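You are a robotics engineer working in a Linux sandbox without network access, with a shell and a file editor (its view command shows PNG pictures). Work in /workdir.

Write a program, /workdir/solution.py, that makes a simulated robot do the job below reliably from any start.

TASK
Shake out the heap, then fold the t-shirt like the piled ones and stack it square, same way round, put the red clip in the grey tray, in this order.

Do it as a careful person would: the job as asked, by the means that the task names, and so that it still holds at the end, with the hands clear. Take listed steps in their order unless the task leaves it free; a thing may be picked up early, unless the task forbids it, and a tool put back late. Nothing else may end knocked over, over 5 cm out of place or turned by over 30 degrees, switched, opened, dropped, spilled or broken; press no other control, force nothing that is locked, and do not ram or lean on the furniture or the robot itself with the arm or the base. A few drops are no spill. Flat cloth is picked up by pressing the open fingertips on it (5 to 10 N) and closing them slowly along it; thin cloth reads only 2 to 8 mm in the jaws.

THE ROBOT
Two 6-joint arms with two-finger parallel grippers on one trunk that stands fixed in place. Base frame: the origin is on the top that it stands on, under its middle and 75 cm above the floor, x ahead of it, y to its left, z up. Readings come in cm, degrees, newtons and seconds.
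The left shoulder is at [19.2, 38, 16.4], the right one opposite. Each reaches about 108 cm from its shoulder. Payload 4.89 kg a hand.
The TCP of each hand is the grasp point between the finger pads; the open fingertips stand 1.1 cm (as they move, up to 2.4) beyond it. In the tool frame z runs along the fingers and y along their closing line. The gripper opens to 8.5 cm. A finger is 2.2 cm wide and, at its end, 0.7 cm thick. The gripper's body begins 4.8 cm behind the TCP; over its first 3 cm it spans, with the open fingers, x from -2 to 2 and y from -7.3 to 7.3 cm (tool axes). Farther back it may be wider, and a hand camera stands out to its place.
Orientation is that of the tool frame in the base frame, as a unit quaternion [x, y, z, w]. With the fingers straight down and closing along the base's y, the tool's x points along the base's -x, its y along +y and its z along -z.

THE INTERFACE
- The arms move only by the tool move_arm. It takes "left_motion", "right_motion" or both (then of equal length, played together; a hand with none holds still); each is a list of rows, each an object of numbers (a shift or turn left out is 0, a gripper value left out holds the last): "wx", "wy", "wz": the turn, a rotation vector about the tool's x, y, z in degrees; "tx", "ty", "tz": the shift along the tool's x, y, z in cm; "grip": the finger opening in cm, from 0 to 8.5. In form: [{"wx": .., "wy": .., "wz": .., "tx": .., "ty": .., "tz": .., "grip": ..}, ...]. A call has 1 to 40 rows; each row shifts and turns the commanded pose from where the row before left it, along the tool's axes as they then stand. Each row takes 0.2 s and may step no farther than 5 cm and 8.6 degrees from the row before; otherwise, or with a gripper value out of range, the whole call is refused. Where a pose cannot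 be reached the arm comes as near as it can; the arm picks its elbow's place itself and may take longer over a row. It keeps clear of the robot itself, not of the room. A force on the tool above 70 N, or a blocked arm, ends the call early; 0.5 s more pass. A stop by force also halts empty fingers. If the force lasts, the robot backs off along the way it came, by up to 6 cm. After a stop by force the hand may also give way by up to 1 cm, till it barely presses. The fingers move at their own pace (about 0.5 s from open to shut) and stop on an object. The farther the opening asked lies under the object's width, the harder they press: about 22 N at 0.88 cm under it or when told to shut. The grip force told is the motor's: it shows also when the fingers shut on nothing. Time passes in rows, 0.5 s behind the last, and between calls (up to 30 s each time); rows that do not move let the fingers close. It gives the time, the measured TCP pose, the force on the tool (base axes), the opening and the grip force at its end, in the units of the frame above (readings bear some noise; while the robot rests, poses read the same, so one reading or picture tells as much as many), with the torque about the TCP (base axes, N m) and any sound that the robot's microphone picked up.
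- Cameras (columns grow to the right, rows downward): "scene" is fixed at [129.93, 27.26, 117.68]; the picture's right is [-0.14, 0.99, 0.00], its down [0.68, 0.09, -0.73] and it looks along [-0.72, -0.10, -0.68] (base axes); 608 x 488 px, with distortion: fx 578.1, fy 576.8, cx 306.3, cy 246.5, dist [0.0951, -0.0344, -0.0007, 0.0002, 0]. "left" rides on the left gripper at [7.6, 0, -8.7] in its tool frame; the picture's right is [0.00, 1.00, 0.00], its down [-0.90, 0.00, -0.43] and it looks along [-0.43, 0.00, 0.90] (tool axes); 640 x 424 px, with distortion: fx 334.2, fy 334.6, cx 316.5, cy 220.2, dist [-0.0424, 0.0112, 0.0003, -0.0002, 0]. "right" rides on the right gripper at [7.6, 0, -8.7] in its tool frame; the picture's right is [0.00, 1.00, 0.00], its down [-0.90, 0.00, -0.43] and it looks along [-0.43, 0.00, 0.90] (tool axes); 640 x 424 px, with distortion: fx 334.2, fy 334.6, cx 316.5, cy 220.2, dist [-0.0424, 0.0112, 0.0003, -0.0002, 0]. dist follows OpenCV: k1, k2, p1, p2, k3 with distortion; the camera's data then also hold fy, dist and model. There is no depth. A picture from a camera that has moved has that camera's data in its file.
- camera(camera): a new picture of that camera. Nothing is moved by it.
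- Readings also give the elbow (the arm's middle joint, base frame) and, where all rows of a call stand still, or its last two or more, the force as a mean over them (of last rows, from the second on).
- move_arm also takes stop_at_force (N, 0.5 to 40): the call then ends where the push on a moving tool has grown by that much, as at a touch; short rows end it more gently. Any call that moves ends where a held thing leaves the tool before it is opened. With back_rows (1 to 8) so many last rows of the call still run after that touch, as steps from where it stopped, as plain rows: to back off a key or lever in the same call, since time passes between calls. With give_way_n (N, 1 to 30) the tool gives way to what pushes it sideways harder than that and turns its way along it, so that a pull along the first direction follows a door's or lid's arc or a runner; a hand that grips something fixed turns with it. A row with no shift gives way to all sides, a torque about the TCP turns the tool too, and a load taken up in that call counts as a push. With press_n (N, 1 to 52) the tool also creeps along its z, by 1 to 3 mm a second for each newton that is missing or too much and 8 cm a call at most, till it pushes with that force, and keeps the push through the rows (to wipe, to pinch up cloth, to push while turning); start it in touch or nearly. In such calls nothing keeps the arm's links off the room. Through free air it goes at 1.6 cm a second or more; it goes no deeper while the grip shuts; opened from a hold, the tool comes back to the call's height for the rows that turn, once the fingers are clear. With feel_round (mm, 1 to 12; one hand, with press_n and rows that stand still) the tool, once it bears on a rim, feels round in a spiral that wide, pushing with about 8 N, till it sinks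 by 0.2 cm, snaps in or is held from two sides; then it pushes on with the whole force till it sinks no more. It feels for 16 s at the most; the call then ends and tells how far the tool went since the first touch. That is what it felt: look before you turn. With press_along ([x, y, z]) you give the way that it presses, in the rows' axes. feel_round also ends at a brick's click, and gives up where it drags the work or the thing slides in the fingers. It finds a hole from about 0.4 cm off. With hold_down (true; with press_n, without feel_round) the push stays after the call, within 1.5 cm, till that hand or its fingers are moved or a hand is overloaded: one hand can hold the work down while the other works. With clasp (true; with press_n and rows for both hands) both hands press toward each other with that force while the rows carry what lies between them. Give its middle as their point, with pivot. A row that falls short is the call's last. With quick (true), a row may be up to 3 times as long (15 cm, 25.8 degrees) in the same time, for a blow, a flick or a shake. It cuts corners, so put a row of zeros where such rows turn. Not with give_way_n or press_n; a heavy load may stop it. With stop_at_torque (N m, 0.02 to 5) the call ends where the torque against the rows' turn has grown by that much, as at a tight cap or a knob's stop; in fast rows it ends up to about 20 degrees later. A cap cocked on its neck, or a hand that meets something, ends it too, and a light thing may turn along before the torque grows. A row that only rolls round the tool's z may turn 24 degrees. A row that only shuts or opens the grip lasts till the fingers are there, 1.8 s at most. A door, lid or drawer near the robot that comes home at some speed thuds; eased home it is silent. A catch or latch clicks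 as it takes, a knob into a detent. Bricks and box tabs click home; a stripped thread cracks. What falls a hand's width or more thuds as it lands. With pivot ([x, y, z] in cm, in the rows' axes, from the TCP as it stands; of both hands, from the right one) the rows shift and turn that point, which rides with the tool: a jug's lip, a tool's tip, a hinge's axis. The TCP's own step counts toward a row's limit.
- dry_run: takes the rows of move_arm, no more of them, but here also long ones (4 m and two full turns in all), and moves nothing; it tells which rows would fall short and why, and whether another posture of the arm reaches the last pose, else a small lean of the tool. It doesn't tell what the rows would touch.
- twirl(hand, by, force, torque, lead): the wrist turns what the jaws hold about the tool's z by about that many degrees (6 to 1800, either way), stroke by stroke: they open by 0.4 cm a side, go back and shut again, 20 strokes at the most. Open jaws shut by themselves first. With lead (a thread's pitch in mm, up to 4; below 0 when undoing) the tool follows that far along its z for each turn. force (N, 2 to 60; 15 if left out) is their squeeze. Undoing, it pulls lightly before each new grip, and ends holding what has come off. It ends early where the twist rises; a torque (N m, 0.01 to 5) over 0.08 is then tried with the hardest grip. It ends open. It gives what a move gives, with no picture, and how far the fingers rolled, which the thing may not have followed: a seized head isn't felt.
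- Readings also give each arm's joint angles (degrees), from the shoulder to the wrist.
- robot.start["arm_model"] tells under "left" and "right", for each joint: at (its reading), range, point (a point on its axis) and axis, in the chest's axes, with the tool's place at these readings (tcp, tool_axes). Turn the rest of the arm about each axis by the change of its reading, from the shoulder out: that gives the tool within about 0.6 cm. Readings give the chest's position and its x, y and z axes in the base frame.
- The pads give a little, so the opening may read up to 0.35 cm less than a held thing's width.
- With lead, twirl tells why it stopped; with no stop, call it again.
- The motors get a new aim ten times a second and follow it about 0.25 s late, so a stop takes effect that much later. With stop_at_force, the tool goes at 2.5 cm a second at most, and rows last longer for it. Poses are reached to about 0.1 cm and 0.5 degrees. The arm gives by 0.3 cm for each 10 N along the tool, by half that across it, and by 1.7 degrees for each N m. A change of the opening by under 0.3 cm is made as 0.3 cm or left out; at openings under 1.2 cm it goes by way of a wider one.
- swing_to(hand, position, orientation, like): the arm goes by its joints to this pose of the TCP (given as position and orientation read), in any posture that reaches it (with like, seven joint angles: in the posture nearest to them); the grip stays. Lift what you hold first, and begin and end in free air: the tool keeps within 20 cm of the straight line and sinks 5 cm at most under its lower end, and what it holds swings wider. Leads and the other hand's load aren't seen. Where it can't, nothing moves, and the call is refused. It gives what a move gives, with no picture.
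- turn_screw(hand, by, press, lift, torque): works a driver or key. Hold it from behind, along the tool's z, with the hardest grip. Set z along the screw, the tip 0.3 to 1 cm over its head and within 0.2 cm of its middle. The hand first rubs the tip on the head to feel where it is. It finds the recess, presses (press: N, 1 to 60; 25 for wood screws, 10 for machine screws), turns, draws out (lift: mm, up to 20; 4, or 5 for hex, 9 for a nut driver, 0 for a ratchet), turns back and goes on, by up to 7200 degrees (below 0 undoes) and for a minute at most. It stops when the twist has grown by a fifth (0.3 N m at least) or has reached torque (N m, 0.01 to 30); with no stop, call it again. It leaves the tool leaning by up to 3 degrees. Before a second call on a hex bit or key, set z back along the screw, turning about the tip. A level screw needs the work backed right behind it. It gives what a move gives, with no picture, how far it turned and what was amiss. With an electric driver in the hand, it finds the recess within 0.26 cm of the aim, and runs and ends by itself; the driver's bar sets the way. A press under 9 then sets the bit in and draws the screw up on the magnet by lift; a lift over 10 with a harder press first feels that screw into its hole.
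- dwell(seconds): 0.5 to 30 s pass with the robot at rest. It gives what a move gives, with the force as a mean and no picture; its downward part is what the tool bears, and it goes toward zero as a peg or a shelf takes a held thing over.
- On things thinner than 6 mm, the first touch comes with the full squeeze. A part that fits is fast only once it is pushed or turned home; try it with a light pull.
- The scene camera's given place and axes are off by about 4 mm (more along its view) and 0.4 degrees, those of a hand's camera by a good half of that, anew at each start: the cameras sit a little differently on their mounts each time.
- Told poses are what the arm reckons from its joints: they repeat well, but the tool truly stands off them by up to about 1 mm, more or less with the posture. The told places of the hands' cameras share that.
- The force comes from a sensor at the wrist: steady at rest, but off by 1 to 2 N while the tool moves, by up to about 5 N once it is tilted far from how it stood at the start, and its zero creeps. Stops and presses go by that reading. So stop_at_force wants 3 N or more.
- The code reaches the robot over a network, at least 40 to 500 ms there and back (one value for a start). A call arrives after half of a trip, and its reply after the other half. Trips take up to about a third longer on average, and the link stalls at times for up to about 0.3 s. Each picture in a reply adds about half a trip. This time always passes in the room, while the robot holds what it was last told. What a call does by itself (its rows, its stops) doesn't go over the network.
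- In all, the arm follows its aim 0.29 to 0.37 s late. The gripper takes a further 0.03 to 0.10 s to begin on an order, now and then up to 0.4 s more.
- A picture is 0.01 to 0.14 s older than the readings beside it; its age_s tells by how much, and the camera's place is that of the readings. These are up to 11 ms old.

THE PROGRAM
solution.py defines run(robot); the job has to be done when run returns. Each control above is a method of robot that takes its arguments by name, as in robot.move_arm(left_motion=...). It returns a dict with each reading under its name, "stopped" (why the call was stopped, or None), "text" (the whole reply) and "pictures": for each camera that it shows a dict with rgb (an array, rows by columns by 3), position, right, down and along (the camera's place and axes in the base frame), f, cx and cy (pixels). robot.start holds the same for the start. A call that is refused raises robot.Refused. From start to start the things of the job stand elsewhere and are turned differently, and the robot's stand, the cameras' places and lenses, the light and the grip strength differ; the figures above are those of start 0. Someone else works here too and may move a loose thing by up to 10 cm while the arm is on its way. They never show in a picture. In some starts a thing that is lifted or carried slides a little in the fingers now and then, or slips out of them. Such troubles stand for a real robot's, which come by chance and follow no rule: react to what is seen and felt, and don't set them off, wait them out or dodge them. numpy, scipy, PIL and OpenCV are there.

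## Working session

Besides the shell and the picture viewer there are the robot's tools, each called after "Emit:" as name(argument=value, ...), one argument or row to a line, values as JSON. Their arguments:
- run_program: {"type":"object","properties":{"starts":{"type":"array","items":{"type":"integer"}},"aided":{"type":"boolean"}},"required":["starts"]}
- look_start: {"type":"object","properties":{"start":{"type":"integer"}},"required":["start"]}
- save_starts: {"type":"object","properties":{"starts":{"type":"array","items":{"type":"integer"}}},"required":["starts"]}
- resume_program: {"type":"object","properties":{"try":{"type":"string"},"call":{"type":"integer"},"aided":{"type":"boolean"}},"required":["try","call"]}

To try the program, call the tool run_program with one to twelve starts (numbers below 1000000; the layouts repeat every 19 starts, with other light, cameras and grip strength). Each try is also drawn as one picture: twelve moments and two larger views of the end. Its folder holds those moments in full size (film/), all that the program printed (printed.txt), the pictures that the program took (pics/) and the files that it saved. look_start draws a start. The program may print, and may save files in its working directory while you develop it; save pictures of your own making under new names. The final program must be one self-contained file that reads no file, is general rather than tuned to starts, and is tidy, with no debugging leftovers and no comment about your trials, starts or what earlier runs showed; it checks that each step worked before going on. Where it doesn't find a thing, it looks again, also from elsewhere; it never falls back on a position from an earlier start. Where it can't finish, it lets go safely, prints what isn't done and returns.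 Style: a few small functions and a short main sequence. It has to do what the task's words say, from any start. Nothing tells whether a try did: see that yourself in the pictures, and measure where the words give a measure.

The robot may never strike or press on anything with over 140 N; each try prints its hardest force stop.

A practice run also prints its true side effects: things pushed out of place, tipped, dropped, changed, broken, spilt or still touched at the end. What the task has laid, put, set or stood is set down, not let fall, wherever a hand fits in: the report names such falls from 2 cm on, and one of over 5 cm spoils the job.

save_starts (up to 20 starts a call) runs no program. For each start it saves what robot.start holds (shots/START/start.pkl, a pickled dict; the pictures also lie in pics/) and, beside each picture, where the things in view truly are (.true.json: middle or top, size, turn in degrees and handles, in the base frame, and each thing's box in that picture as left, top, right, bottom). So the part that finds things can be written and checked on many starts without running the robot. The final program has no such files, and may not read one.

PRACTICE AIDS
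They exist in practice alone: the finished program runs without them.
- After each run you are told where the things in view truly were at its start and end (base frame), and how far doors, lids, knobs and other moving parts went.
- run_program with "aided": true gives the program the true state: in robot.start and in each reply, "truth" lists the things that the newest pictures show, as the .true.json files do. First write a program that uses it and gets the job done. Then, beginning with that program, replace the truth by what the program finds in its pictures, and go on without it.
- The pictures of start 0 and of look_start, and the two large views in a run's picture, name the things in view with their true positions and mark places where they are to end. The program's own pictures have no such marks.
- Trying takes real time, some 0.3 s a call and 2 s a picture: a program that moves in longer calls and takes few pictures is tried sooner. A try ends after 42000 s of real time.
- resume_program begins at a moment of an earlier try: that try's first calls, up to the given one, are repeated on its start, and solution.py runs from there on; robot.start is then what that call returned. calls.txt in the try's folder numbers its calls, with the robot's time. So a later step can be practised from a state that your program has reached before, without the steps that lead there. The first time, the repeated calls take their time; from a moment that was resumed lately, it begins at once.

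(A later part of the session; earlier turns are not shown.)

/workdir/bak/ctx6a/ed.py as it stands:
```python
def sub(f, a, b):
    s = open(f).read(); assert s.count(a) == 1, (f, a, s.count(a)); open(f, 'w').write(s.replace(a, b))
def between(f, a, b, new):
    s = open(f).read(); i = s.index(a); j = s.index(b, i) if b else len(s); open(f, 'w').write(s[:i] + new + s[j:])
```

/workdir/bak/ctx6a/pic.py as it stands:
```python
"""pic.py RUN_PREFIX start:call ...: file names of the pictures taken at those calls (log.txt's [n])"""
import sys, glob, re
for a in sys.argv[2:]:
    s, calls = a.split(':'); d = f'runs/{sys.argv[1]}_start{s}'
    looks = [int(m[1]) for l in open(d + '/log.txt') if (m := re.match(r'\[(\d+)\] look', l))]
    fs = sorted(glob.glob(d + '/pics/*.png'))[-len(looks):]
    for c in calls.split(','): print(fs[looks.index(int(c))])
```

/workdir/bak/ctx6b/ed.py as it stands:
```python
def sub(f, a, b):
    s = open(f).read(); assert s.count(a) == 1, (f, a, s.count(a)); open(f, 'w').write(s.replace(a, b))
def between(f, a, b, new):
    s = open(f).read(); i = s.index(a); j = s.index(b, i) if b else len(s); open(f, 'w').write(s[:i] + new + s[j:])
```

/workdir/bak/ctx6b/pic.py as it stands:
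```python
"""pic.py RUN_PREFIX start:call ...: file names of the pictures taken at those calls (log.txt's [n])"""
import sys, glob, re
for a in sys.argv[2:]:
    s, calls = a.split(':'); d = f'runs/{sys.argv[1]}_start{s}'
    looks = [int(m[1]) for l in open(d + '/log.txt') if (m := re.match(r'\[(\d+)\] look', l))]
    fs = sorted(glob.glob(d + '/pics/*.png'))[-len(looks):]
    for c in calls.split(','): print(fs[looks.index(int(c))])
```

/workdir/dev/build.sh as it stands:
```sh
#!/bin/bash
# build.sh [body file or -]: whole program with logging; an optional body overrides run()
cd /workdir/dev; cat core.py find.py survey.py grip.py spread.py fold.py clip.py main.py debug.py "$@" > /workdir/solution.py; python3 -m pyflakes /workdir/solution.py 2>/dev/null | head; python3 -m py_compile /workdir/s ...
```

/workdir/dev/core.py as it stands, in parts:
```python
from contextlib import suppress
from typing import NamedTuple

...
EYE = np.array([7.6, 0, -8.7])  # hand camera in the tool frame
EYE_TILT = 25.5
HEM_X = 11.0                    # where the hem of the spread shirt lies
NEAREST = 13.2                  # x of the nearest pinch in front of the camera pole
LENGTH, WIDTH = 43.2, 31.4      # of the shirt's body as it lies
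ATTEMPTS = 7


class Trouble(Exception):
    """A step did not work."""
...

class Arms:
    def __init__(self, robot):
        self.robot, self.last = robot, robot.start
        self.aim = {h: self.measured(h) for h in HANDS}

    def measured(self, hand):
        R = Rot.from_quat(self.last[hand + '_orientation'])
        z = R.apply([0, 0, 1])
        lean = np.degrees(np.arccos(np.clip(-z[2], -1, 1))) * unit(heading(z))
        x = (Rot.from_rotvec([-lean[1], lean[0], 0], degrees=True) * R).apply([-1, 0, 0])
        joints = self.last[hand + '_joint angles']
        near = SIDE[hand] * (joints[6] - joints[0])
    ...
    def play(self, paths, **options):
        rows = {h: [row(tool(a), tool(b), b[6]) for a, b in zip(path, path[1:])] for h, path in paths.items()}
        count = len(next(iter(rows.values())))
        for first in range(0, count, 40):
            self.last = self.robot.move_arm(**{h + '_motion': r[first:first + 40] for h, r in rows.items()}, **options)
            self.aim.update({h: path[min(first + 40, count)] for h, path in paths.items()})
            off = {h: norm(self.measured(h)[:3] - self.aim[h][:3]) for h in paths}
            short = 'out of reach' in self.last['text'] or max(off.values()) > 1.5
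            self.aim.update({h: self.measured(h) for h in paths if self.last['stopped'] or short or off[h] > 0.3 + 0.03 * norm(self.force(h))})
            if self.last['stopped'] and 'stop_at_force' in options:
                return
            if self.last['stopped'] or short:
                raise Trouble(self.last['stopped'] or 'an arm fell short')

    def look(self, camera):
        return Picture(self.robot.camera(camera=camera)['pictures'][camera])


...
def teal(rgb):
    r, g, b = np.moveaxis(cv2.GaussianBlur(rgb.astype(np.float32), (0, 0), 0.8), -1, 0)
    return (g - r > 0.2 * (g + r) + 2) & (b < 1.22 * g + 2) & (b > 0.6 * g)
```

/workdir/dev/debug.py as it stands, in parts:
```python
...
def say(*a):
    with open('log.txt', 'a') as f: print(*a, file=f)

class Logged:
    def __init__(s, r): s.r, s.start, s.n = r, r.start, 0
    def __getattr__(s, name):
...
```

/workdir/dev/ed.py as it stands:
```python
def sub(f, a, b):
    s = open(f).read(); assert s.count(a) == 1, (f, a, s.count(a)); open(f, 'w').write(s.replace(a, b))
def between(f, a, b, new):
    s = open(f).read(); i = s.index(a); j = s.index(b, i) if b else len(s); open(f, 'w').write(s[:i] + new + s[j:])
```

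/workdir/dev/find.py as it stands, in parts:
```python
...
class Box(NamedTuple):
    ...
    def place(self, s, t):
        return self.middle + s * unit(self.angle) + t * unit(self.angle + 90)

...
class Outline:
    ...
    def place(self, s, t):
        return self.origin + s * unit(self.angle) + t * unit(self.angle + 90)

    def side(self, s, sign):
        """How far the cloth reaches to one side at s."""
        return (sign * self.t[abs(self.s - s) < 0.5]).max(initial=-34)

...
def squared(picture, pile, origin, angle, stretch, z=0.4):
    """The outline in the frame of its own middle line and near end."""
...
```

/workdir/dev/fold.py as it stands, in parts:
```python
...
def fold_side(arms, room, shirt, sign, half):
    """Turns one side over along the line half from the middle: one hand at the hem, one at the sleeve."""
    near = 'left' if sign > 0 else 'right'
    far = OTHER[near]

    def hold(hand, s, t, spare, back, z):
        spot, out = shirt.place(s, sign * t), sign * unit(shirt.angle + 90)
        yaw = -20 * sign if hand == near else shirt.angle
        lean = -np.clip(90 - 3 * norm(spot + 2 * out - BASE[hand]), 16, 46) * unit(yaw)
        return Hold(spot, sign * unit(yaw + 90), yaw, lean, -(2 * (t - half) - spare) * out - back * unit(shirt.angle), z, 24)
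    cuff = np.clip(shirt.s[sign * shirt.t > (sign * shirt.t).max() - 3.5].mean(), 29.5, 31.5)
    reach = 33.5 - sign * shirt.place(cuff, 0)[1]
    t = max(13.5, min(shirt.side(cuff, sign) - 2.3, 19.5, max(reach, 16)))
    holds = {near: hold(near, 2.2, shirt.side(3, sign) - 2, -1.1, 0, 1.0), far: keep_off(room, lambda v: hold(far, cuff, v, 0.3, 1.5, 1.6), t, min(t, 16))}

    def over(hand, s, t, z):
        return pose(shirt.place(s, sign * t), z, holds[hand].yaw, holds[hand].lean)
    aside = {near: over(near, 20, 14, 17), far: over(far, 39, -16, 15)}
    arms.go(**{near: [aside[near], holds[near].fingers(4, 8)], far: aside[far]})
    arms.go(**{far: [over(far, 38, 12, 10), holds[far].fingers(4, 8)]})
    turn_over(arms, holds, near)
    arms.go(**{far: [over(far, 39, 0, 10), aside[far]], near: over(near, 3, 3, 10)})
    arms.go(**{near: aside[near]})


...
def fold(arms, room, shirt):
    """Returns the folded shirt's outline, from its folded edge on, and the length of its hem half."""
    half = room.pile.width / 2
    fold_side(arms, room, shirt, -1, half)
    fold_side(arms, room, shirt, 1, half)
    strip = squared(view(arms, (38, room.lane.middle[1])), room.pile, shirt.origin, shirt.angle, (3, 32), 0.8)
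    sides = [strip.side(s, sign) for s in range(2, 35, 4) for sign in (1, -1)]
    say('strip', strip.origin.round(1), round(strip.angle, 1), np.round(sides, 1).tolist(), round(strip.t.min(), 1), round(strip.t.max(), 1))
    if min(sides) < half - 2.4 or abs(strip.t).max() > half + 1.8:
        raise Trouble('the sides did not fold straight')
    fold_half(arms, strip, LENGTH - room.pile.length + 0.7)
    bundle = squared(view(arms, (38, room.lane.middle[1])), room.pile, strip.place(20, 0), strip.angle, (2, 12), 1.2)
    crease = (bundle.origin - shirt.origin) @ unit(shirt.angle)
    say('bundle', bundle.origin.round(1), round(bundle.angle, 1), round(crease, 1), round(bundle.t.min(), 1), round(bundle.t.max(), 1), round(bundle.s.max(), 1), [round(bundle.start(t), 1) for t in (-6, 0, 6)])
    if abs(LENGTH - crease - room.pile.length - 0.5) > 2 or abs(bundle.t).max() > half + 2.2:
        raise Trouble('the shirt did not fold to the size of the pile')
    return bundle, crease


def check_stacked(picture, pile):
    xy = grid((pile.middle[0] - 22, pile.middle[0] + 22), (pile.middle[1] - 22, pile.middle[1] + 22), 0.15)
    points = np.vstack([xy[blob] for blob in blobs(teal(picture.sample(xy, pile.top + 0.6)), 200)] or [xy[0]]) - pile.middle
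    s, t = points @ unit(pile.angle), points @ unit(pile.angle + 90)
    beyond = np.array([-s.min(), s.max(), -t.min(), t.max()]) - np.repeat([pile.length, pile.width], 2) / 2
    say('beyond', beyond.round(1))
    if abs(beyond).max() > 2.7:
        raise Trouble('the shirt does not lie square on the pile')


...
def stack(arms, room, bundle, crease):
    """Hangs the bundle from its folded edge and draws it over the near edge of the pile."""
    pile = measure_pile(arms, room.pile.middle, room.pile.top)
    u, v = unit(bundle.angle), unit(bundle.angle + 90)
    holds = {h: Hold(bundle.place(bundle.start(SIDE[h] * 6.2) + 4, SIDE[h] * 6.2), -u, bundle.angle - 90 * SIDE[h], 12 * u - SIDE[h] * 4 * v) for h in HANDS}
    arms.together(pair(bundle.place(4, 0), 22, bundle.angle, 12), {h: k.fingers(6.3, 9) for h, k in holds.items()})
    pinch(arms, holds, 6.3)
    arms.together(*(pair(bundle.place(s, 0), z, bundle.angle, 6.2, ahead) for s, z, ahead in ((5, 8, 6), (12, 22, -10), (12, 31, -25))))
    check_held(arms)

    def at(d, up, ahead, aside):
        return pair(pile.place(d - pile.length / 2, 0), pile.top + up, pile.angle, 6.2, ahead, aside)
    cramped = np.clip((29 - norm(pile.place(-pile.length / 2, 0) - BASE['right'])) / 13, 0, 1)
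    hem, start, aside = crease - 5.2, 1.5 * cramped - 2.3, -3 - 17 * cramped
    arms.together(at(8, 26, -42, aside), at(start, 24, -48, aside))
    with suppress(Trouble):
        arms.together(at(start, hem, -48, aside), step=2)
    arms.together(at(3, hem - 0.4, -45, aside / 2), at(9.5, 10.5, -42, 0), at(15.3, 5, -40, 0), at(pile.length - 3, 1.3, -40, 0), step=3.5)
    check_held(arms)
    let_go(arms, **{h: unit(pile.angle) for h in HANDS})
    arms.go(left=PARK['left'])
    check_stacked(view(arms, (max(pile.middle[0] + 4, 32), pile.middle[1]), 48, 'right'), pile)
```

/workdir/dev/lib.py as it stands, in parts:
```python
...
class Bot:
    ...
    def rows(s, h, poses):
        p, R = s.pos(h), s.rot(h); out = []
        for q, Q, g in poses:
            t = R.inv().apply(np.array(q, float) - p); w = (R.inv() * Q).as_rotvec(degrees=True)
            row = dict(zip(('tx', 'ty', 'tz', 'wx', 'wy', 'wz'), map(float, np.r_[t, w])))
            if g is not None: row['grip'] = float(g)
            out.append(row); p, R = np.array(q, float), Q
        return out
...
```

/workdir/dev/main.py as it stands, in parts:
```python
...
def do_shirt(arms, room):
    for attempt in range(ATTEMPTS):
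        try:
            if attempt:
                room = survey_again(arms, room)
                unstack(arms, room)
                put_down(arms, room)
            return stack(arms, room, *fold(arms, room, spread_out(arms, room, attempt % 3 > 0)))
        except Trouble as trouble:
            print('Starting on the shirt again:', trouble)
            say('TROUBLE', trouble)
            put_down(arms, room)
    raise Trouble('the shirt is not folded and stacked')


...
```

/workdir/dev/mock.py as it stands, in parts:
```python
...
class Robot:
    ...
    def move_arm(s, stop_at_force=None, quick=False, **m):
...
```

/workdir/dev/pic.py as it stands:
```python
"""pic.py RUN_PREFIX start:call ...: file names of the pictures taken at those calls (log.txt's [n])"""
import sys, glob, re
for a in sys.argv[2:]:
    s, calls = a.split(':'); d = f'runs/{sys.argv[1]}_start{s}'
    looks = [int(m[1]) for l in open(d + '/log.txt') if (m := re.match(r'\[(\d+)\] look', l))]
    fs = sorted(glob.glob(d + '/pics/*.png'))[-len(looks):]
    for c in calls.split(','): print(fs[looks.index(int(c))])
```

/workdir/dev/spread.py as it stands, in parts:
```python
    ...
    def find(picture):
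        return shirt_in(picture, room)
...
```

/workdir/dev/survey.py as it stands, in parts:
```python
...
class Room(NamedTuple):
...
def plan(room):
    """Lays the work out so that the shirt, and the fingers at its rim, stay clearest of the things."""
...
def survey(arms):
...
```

```bash
cd /workdir; sed -n '2,21p' runs/045_start67/log.txt | cut -c1-100; python3 dev/orth.py 2 4 58 -10 30 0.125 0.6 $(python3 dev/pic.py 045 67:21,29); cp view/a.png view/c.png; python3 dev/orth.py 1 12 44 -46 -14 0.0741 5.5 $(python3 dev/pic.py 045 67:43); python3 -c "
import cv2,numpy as np
a=cv2.imread('view/c.png'); b=cv2.imread('view/a.png'); h=min(a.shape[0],b.shape[0]); cv2.imwrite('view/a.png',np.hstack([a[:h],b[:h]]))"
```

```text
[2] t=577 L48.8,24.1,17.3 F-0 w8.53 R11.4,-5.2,10.5 F-0 w4.03 
[3] t=580 L39.6,-9.7,10.3 F0 w4.00 
[4] t=581 L39.6,-9.7,7.5 F0 w4.00 R11.5,-5.2,7.6 F0 w4.03 
[5] t=582 L39.6,-9.7,2.7 F6 w4.00 R11.5,-5.2,2.7 F1 w4.03 
[6] t=584 L39.8,-7.8,2.9 F5 w0.37 R10.8,-3.3,2.8 F3 w0.37 
[7] t=587 L38.9,7.8,4.3 F-1 w0.37 R11.5,8.6,3.9 F-1 w0.37 
[8] t=589 L38.7,10.8,12.3 F0 w2.94 R11.6,10.9,12.2 F-0 w3.01 
[9] t=591 L48.9,24.1,17.3 F1 w2.94 R12.2,7.5,12.4 F0 w3.01 
[10] t=593 R28.5,-4.6,19.5 F-0 w3.01 
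[11] t=595 L13.4,24.8,10.5 F1 w3.97 R47.5,-7.9,17.5 F0 w3.01 
[12] t=598 R42.0,29.2,10.8 F0 w4.00 
[13] t=599 L13.4,24.8,7.6 F1 w3.97 R42.0,29.2,7.7 F0 w4.00 
[14] t=601 L13.4,24.8,2.7 F1 w3.97 R42.1,29.3,2.9 F1 w4.00 
[15] t=602 L12.8,23.0,2.7 F9 w0.25 R41.8,27.2,2.9 F7 w0.28 
[16] t=605 L12.1,12.0,3.6 F2 w0.25 R39.0,6.9,4.4 F1 w0.28 
[17] t=607 L12.0,9.5,11.9 F1 w3.04 R38.6,4.0,12.4 F1 w3.04 
[18] t=609 L13.1,12.5,11.9 F1 w3.04 R47.3,-7.9,17.5 F-0 w3.04 
[19] t=611 L30.5,22.6,18.9 F1 w3.04 
[20] t=615 L41.1,8.9,50.8 F0 w8.53 R37.9,-22.0,24.5 F-0 w3.04 
[21] look left [[[10,9,3],[10,14,2],[41,7,4],[40,8,1]],0.52,[51.0,7.8,0.1]]
```

View /workdir/view/a.png

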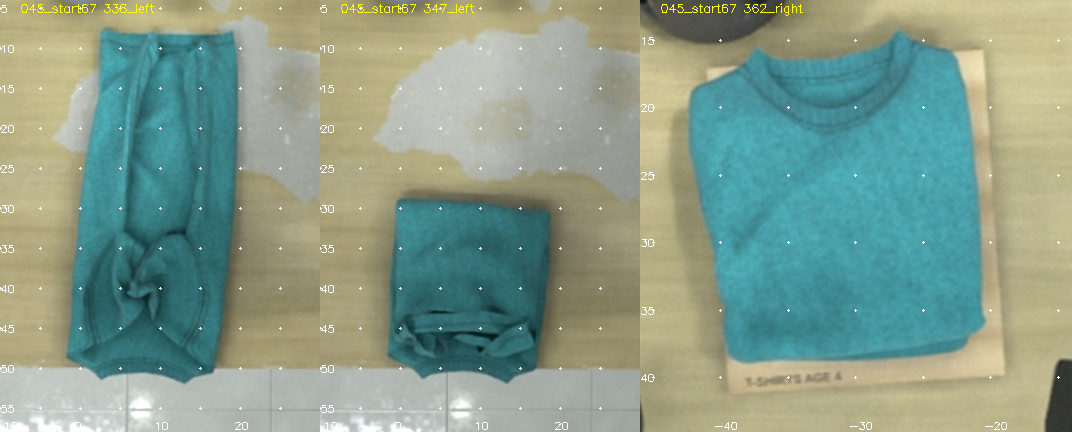

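```bash
cd /workdir/dev; python3 - <<'E'
from ed import *
sub('fold.py', "def hold(hand, s, t, spare, back, z):", "def hold(hand, s, t, extra, back, z):")
sub('fold.py', "-(2 * (t - half) - spare) * out", "-(2 * (t - half) + extra) * out")
sub('fold.py', "shirt.side(3, sign) - 2, -1.1, 0, 1.0)", "shirt.side(3, sign) - 2, 1.6, 0, 1.0)")
sub('fold.py', "hold(far, cuff, v, 0.3, 1.5, 1.6)", "hold(far, cuff, v, 0.8, 1.2, 1.6)")
sub('fold.py', "pile.place(d - pile.length / 2, 0), pile.top + up", "pile.place(d - pile.length / 2, -0.04 * aside), pile.top + up")
sub('fold.py', "at(pile.length - 3, 1.3, -40, 0)", "at(pile.length - 2.7, 1.3, -40, 0)")
E
cat > b4.py <<'E'
def run(robot):
    arms = Arms(Logged(robot))
    room = plan(Room(50.2, Box(np.array([27.6, -30.4]), 5.4, 22.0, 17.8, 4.45), []))
    shirt = squared(arms.look('left'), room.pile, room.lane.middle, room.lane.angle, (3, 20))
    with suppress(Trouble):
        stack(arms, room, *fold(arms, room, shirt))
E
./build.sh b4.py
```

```text
(no output)
```

Emit:
resume_program(
  try="044_start67",
  call=269,
  aided=true,
)

```text
start 67: the program ran to its end; ended at 669 s after 43 calls; force stops 0; side effects: none; picture: runs/046_start67/film.png
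truly, at the start (base frame, cm): teal t-shirt middle [26.9, 10.1, 3.7], its own corners (two of the hem, then the upper outer ends) [[18.9, 10.1, 0.2], [26.3, 11.3, 0.1], [31.8, 0.7, 0.1], [21.5, 18.3, 0.1]], the middle of its top edge [35.2, 8.8, 0.5], 19% lying open; red clip middle [33.1, 50.9, 1.6], turned 79.0 degrees; grey tray top [32.9, 39.8, 1.0], turned -22.0 degrees; clip tray middle [32.9, 39.8, 2.0], turned -22.0 degrees; returns board middle [29.6, 45.3, 0.3], turned 89.0 degrees; washcloth middle [17.0, 59.8, 2.2], its own corners [[18.1, 64.6, 0.3], [10.9, 55.8, 0.3], [20.4, 57.7, 3.9], [26.3, 66.8, 0.3]], 28% lying open
truly, at the end (base frame, cm): teal t-shirt middle [28.8, -30.8, 6.4], its own corners (two of the hem, then the upper outer ends) [[19.7, -35.6, 5.0], [20.2, -27.0, 7.0], [27.3, -34.5, 6.4], [24.8, -29.2, 8.3]], the middle of its top edge [17.6, -31.5, 4.9], 26% lying open; red clip middle [33.1, 50.9, 1.6], turned 79.0 degrees; grey tray top [32.9, 39.8, 1.0], turned -22.0 degrees; clip tray middle [32.9, 39.8, 2.0], turned -22.0 degrees; folded teal t-shirt middle [27.7, -30.4, 3.7], turned 95.0 degrees; returns board middle [29.6, 45.3, 0.3], turned 89.0 degrees; folded teal t-shirt middle [27.5, -29.8, 1.6], turned 92.0 degrees; stock board middle [28.3, -29.9, 0.3], turned 94.0 degrees; right drawer of the table middle [30.2, 34.0, -9.5], slid to 0.0 (shut 0.0, open 31.0)
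truly, parts that move: left drawer of the table slides from 0 (shut) to 310 (open) mm: 0 at the start, 0 to 0 on the way, 0 at the end; right drawer of the table slides from 0 (shut) to 310 (open) mm: 0 at the start, 0 to 0 on the way, 0 at the end; brown mailer front wall turns from 90 (shut) to 0 (open) degrees: 0 at the start, 0 to 0 on the way, 0 at the end; brown mailer right front ear turns from 90 (shut) to 0 (open) degrees: -0 at the start, -0 to -0 on the way, -0 at the end; brown mailer left front ear turns from 90 (shut) to 0 (open) degrees: -0 at the start, -0 to -0 on the way, -0 at the end
```

```bash
cd /workdir; grep -v "t=" runs/046_start67/log.txt | cut -c1-150; python3 dev/orth.py 2 4 58 -10 30 0.125 0.6 $(python3 dev/pic.py 046 67:21,29); cp view/a.png view/c.png; python3 dev/orth.py 1 12 44 -46 -14 0.0741 5.5 $(ls runs/046_start67/pics/*right.png | tail -1); python3 -c "
import cv2,numpy as np
a=cv2.imread('view/c.png'); b=cv2.imread('view/a.png'); h=min(a.shape[0],b.shape[0]); cv2.imwrite('view/a.png',np.hstack([a[:h],b[:h]]))"
```

```text
[1] look left [[[11,-5,3],[11,24,1],[45,28,2],[43,-7,2]],0.94,[51.7,8.0,-0.5]]
[21] look left [[[9,11,2],[9,13,1],[42,4,3],[42,11,0]],0.48,[51.1,8.0,0.1]]
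strip [ 8.5 11.1] -3.8 [7.2, 8.2, 7.8, 8.2, 8.0, 7.8, 8.2, 8.0, 8.2, 8.2, 8.4, 8.2, 8.4, 8.2, 8.2, 8.4, 8.2, 8.4] -8.6 8.4
[29] look left [[[50,8,2],[49,11,4],[42,4,2],[42,11,0]],0.25,[51.1,8.0,0.1]]
bundle [30.4  9.7] -4.8 21.8 -8.4 8.6 21.0 [np.float64(-0.0), np.float64(-0.2), np.float64(-0.0)]
[31] look right [[[50,8,2],[49,11,4],[42,4,2],[42,11,0]],0.25,[51.1,8.0,0.1]]
pile ends 0.059 0.015
[43] look right [[[20,-36,5],[20,-27,7],[27,-34,6],[25,-29,8]],0.26,[17.6,-31.5,4.9]]
beyond [ 0.9 -0.1  1.4  0.1]
```

View /workdir/view/a.png

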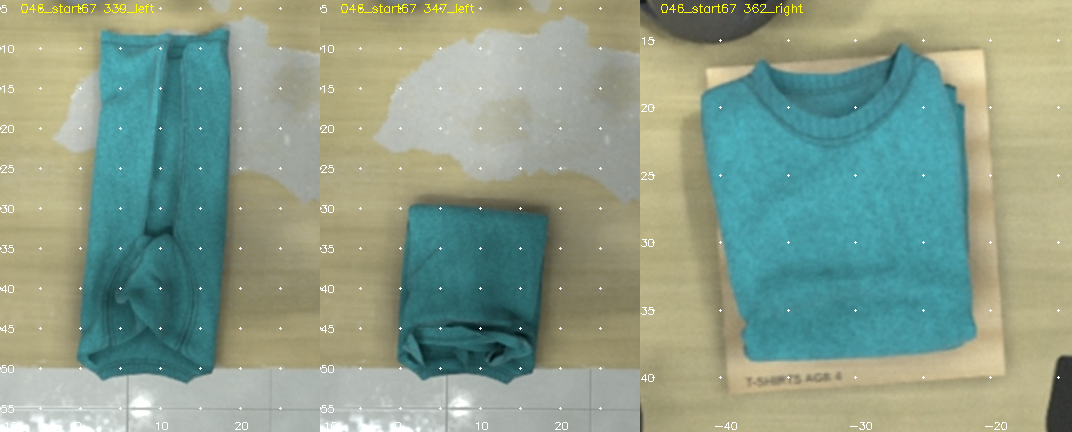

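```bash
cd /workdir/dev; python3 - <<'E'
from ed import *
sub('fold.py', "abs(strip.t).max() > half + 1.8", "abs(strip.t).max() > half + 1.4")
sub('fold.py', "abs(bundle.t).max() > half + 2.2", "abs(bundle.t).max() > half + 1.8")
sub('fold.py', "    if abs(beyond).max() > 2.7:", "    if abs(beyond).max() > 2.4 or abs(beyond.reshape(2, 2).sum(1)).max() > 3.5:")
sub('fold.py', '''def check_stacked(picture, pile):
''', '''def check_stacked(picture, pile):
    """Compares the outline of the whole stack with the one that the pile had."""
''')
sub('core.py', "from contextlib import suppress\n", '''"""Shakes out a t-shirt, folds it like the piled ones, stacks it on them and puts the clip in the tray.

Lengths are in cm and angles in degrees, in the base frame.
"""
from contextlib import suppress
''')
sub('core.py', '''            self.last = self.robot.move_arm(**{h + '_motion': r[first:first + 40] for h, r in rows.items()}, **options)
''', '''            try:
                self.last = self.robot.move_arm(**{h + '_motion': r[first:first + 40] for h, r in rows.items()}, **options)
            except self.robot.Refused as refusal:
                raise Trouble(refusal)
''')
sub('core.py', '''class Arms:
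''', '''class Arms:
    """Moves the hands by poses, and keeps the last readings."""

''')
sub('core.py', "EYE_TILT = 25.5\n", "EYE_TILT = 25.5                 # between its view and the fingers\n")
sub('core.py', "LENGTH, WIDTH = 43.2, 31.4      # of the shirt's body as it lies\nATTEMPTS = 7\n", "LENGTH, WIDTH = 43.2, 31.4      # of the shirt's body as it lies\nATTEMPTS = 7                    # at the shirt, each from the heap on\n")
sub('core.py', "(b > 0.6 * g)\n", "(b > 0.6 * g)\n\n")
sub('debug.py', "s.r, s.start, s.n = r, r.start, 0", "s.r, s.start, s.n, s.Refused = r, r.start, 0, r.Refused")
sub('main.py', '''        except Trouble as trouble:
            print('Starting on the shirt again:', trouble)''', '''        except (Trouble, ValueError) as trouble:
            print('This attempt at the shirt failed:', trouble)''')
sub('main.py', '''    except Trouble as trouble:
        return print(''', '''    except (Trouble, ValueError) as trouble:
        return print(''')
sub('main.py', '''        except Trouble as trouble:
            print('Not done:', trouble)''', '''        except (Trouble, ValueError) as trouble:
            print('Not done:', trouble)''')
sub('clip.py', '''        except Trouble as trouble:
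            say('trouble', trouble)
''', '''        except Trouble as trouble:
            print('This attempt at the clip failed:', trouble)
            say('trouble', trouble)
''')
E
cat > final.sh <<'E'
#!/bin/bash
# the tidy program: no logging
cd /workdir/dev; cat core.py find.py survey.py grip.py spread.py fold.py clip.py main.py | grep -vE '^\s*say\(' | sed 's/Arms(Logged(robot))/Arms(robot)/' | python3 -c "
import sys,re; print(re.sub(r'\n{4,}', '\n\n\n', sys.stdin.read()).rstrip())" > /workdir/solution.py
python3 -m pyflakes /workdir/solution.py; python3 -m py_compile /workdir/solution.py; wc /workdir/solution.py; grep -n "say\|Logged" /workdir/solution.py
E
chmod +x final.sh; tail -3 core.py; ./final.sh; awk 'length>150' ../solution.py | wc -l; time python3 mock.py 038_start68; ./build.sh; python3 mock.py 038_start68; tail -5 /tmp/mock/log.txt | cut -c1-150; mkdir -p ../bak/ctx7; cp *.py *.sh ../bak/ctx7/
```

```text
    return (g - r > 0.2 * (g + r) + 2) & (b < 1.22 * g + 2) & (b > 0.6 * g)


 1061  6898 50542 /workdir/solution.py
5
This attempt at the clip failed: the clip was not gripped
This attempt at the clip failed: the clip was not gripped
tray score 0.065
clip and tray Box(middle=array([26.48226357, 48.02207565]), angle=15.945436477661133, length=5.631783962249756, width=2.692265033721924, top=0.0) Box(
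[127] t=225 L41.1,28.0,50.9 F0 w8.50 R38.0,-22.0,24.5 F0 w5.00 
[128] t=227 L41.1,28.0,51.9 F0 w5.00 R38.0,-22.0,25.5 F0 w5.00 
[129] t=229 L38.0,26.0,27.5 F0 w5.00 
python3.13: No module named pyflakes

real	0m6.020s
user	0m5.830s
sys	0m0.424s
```

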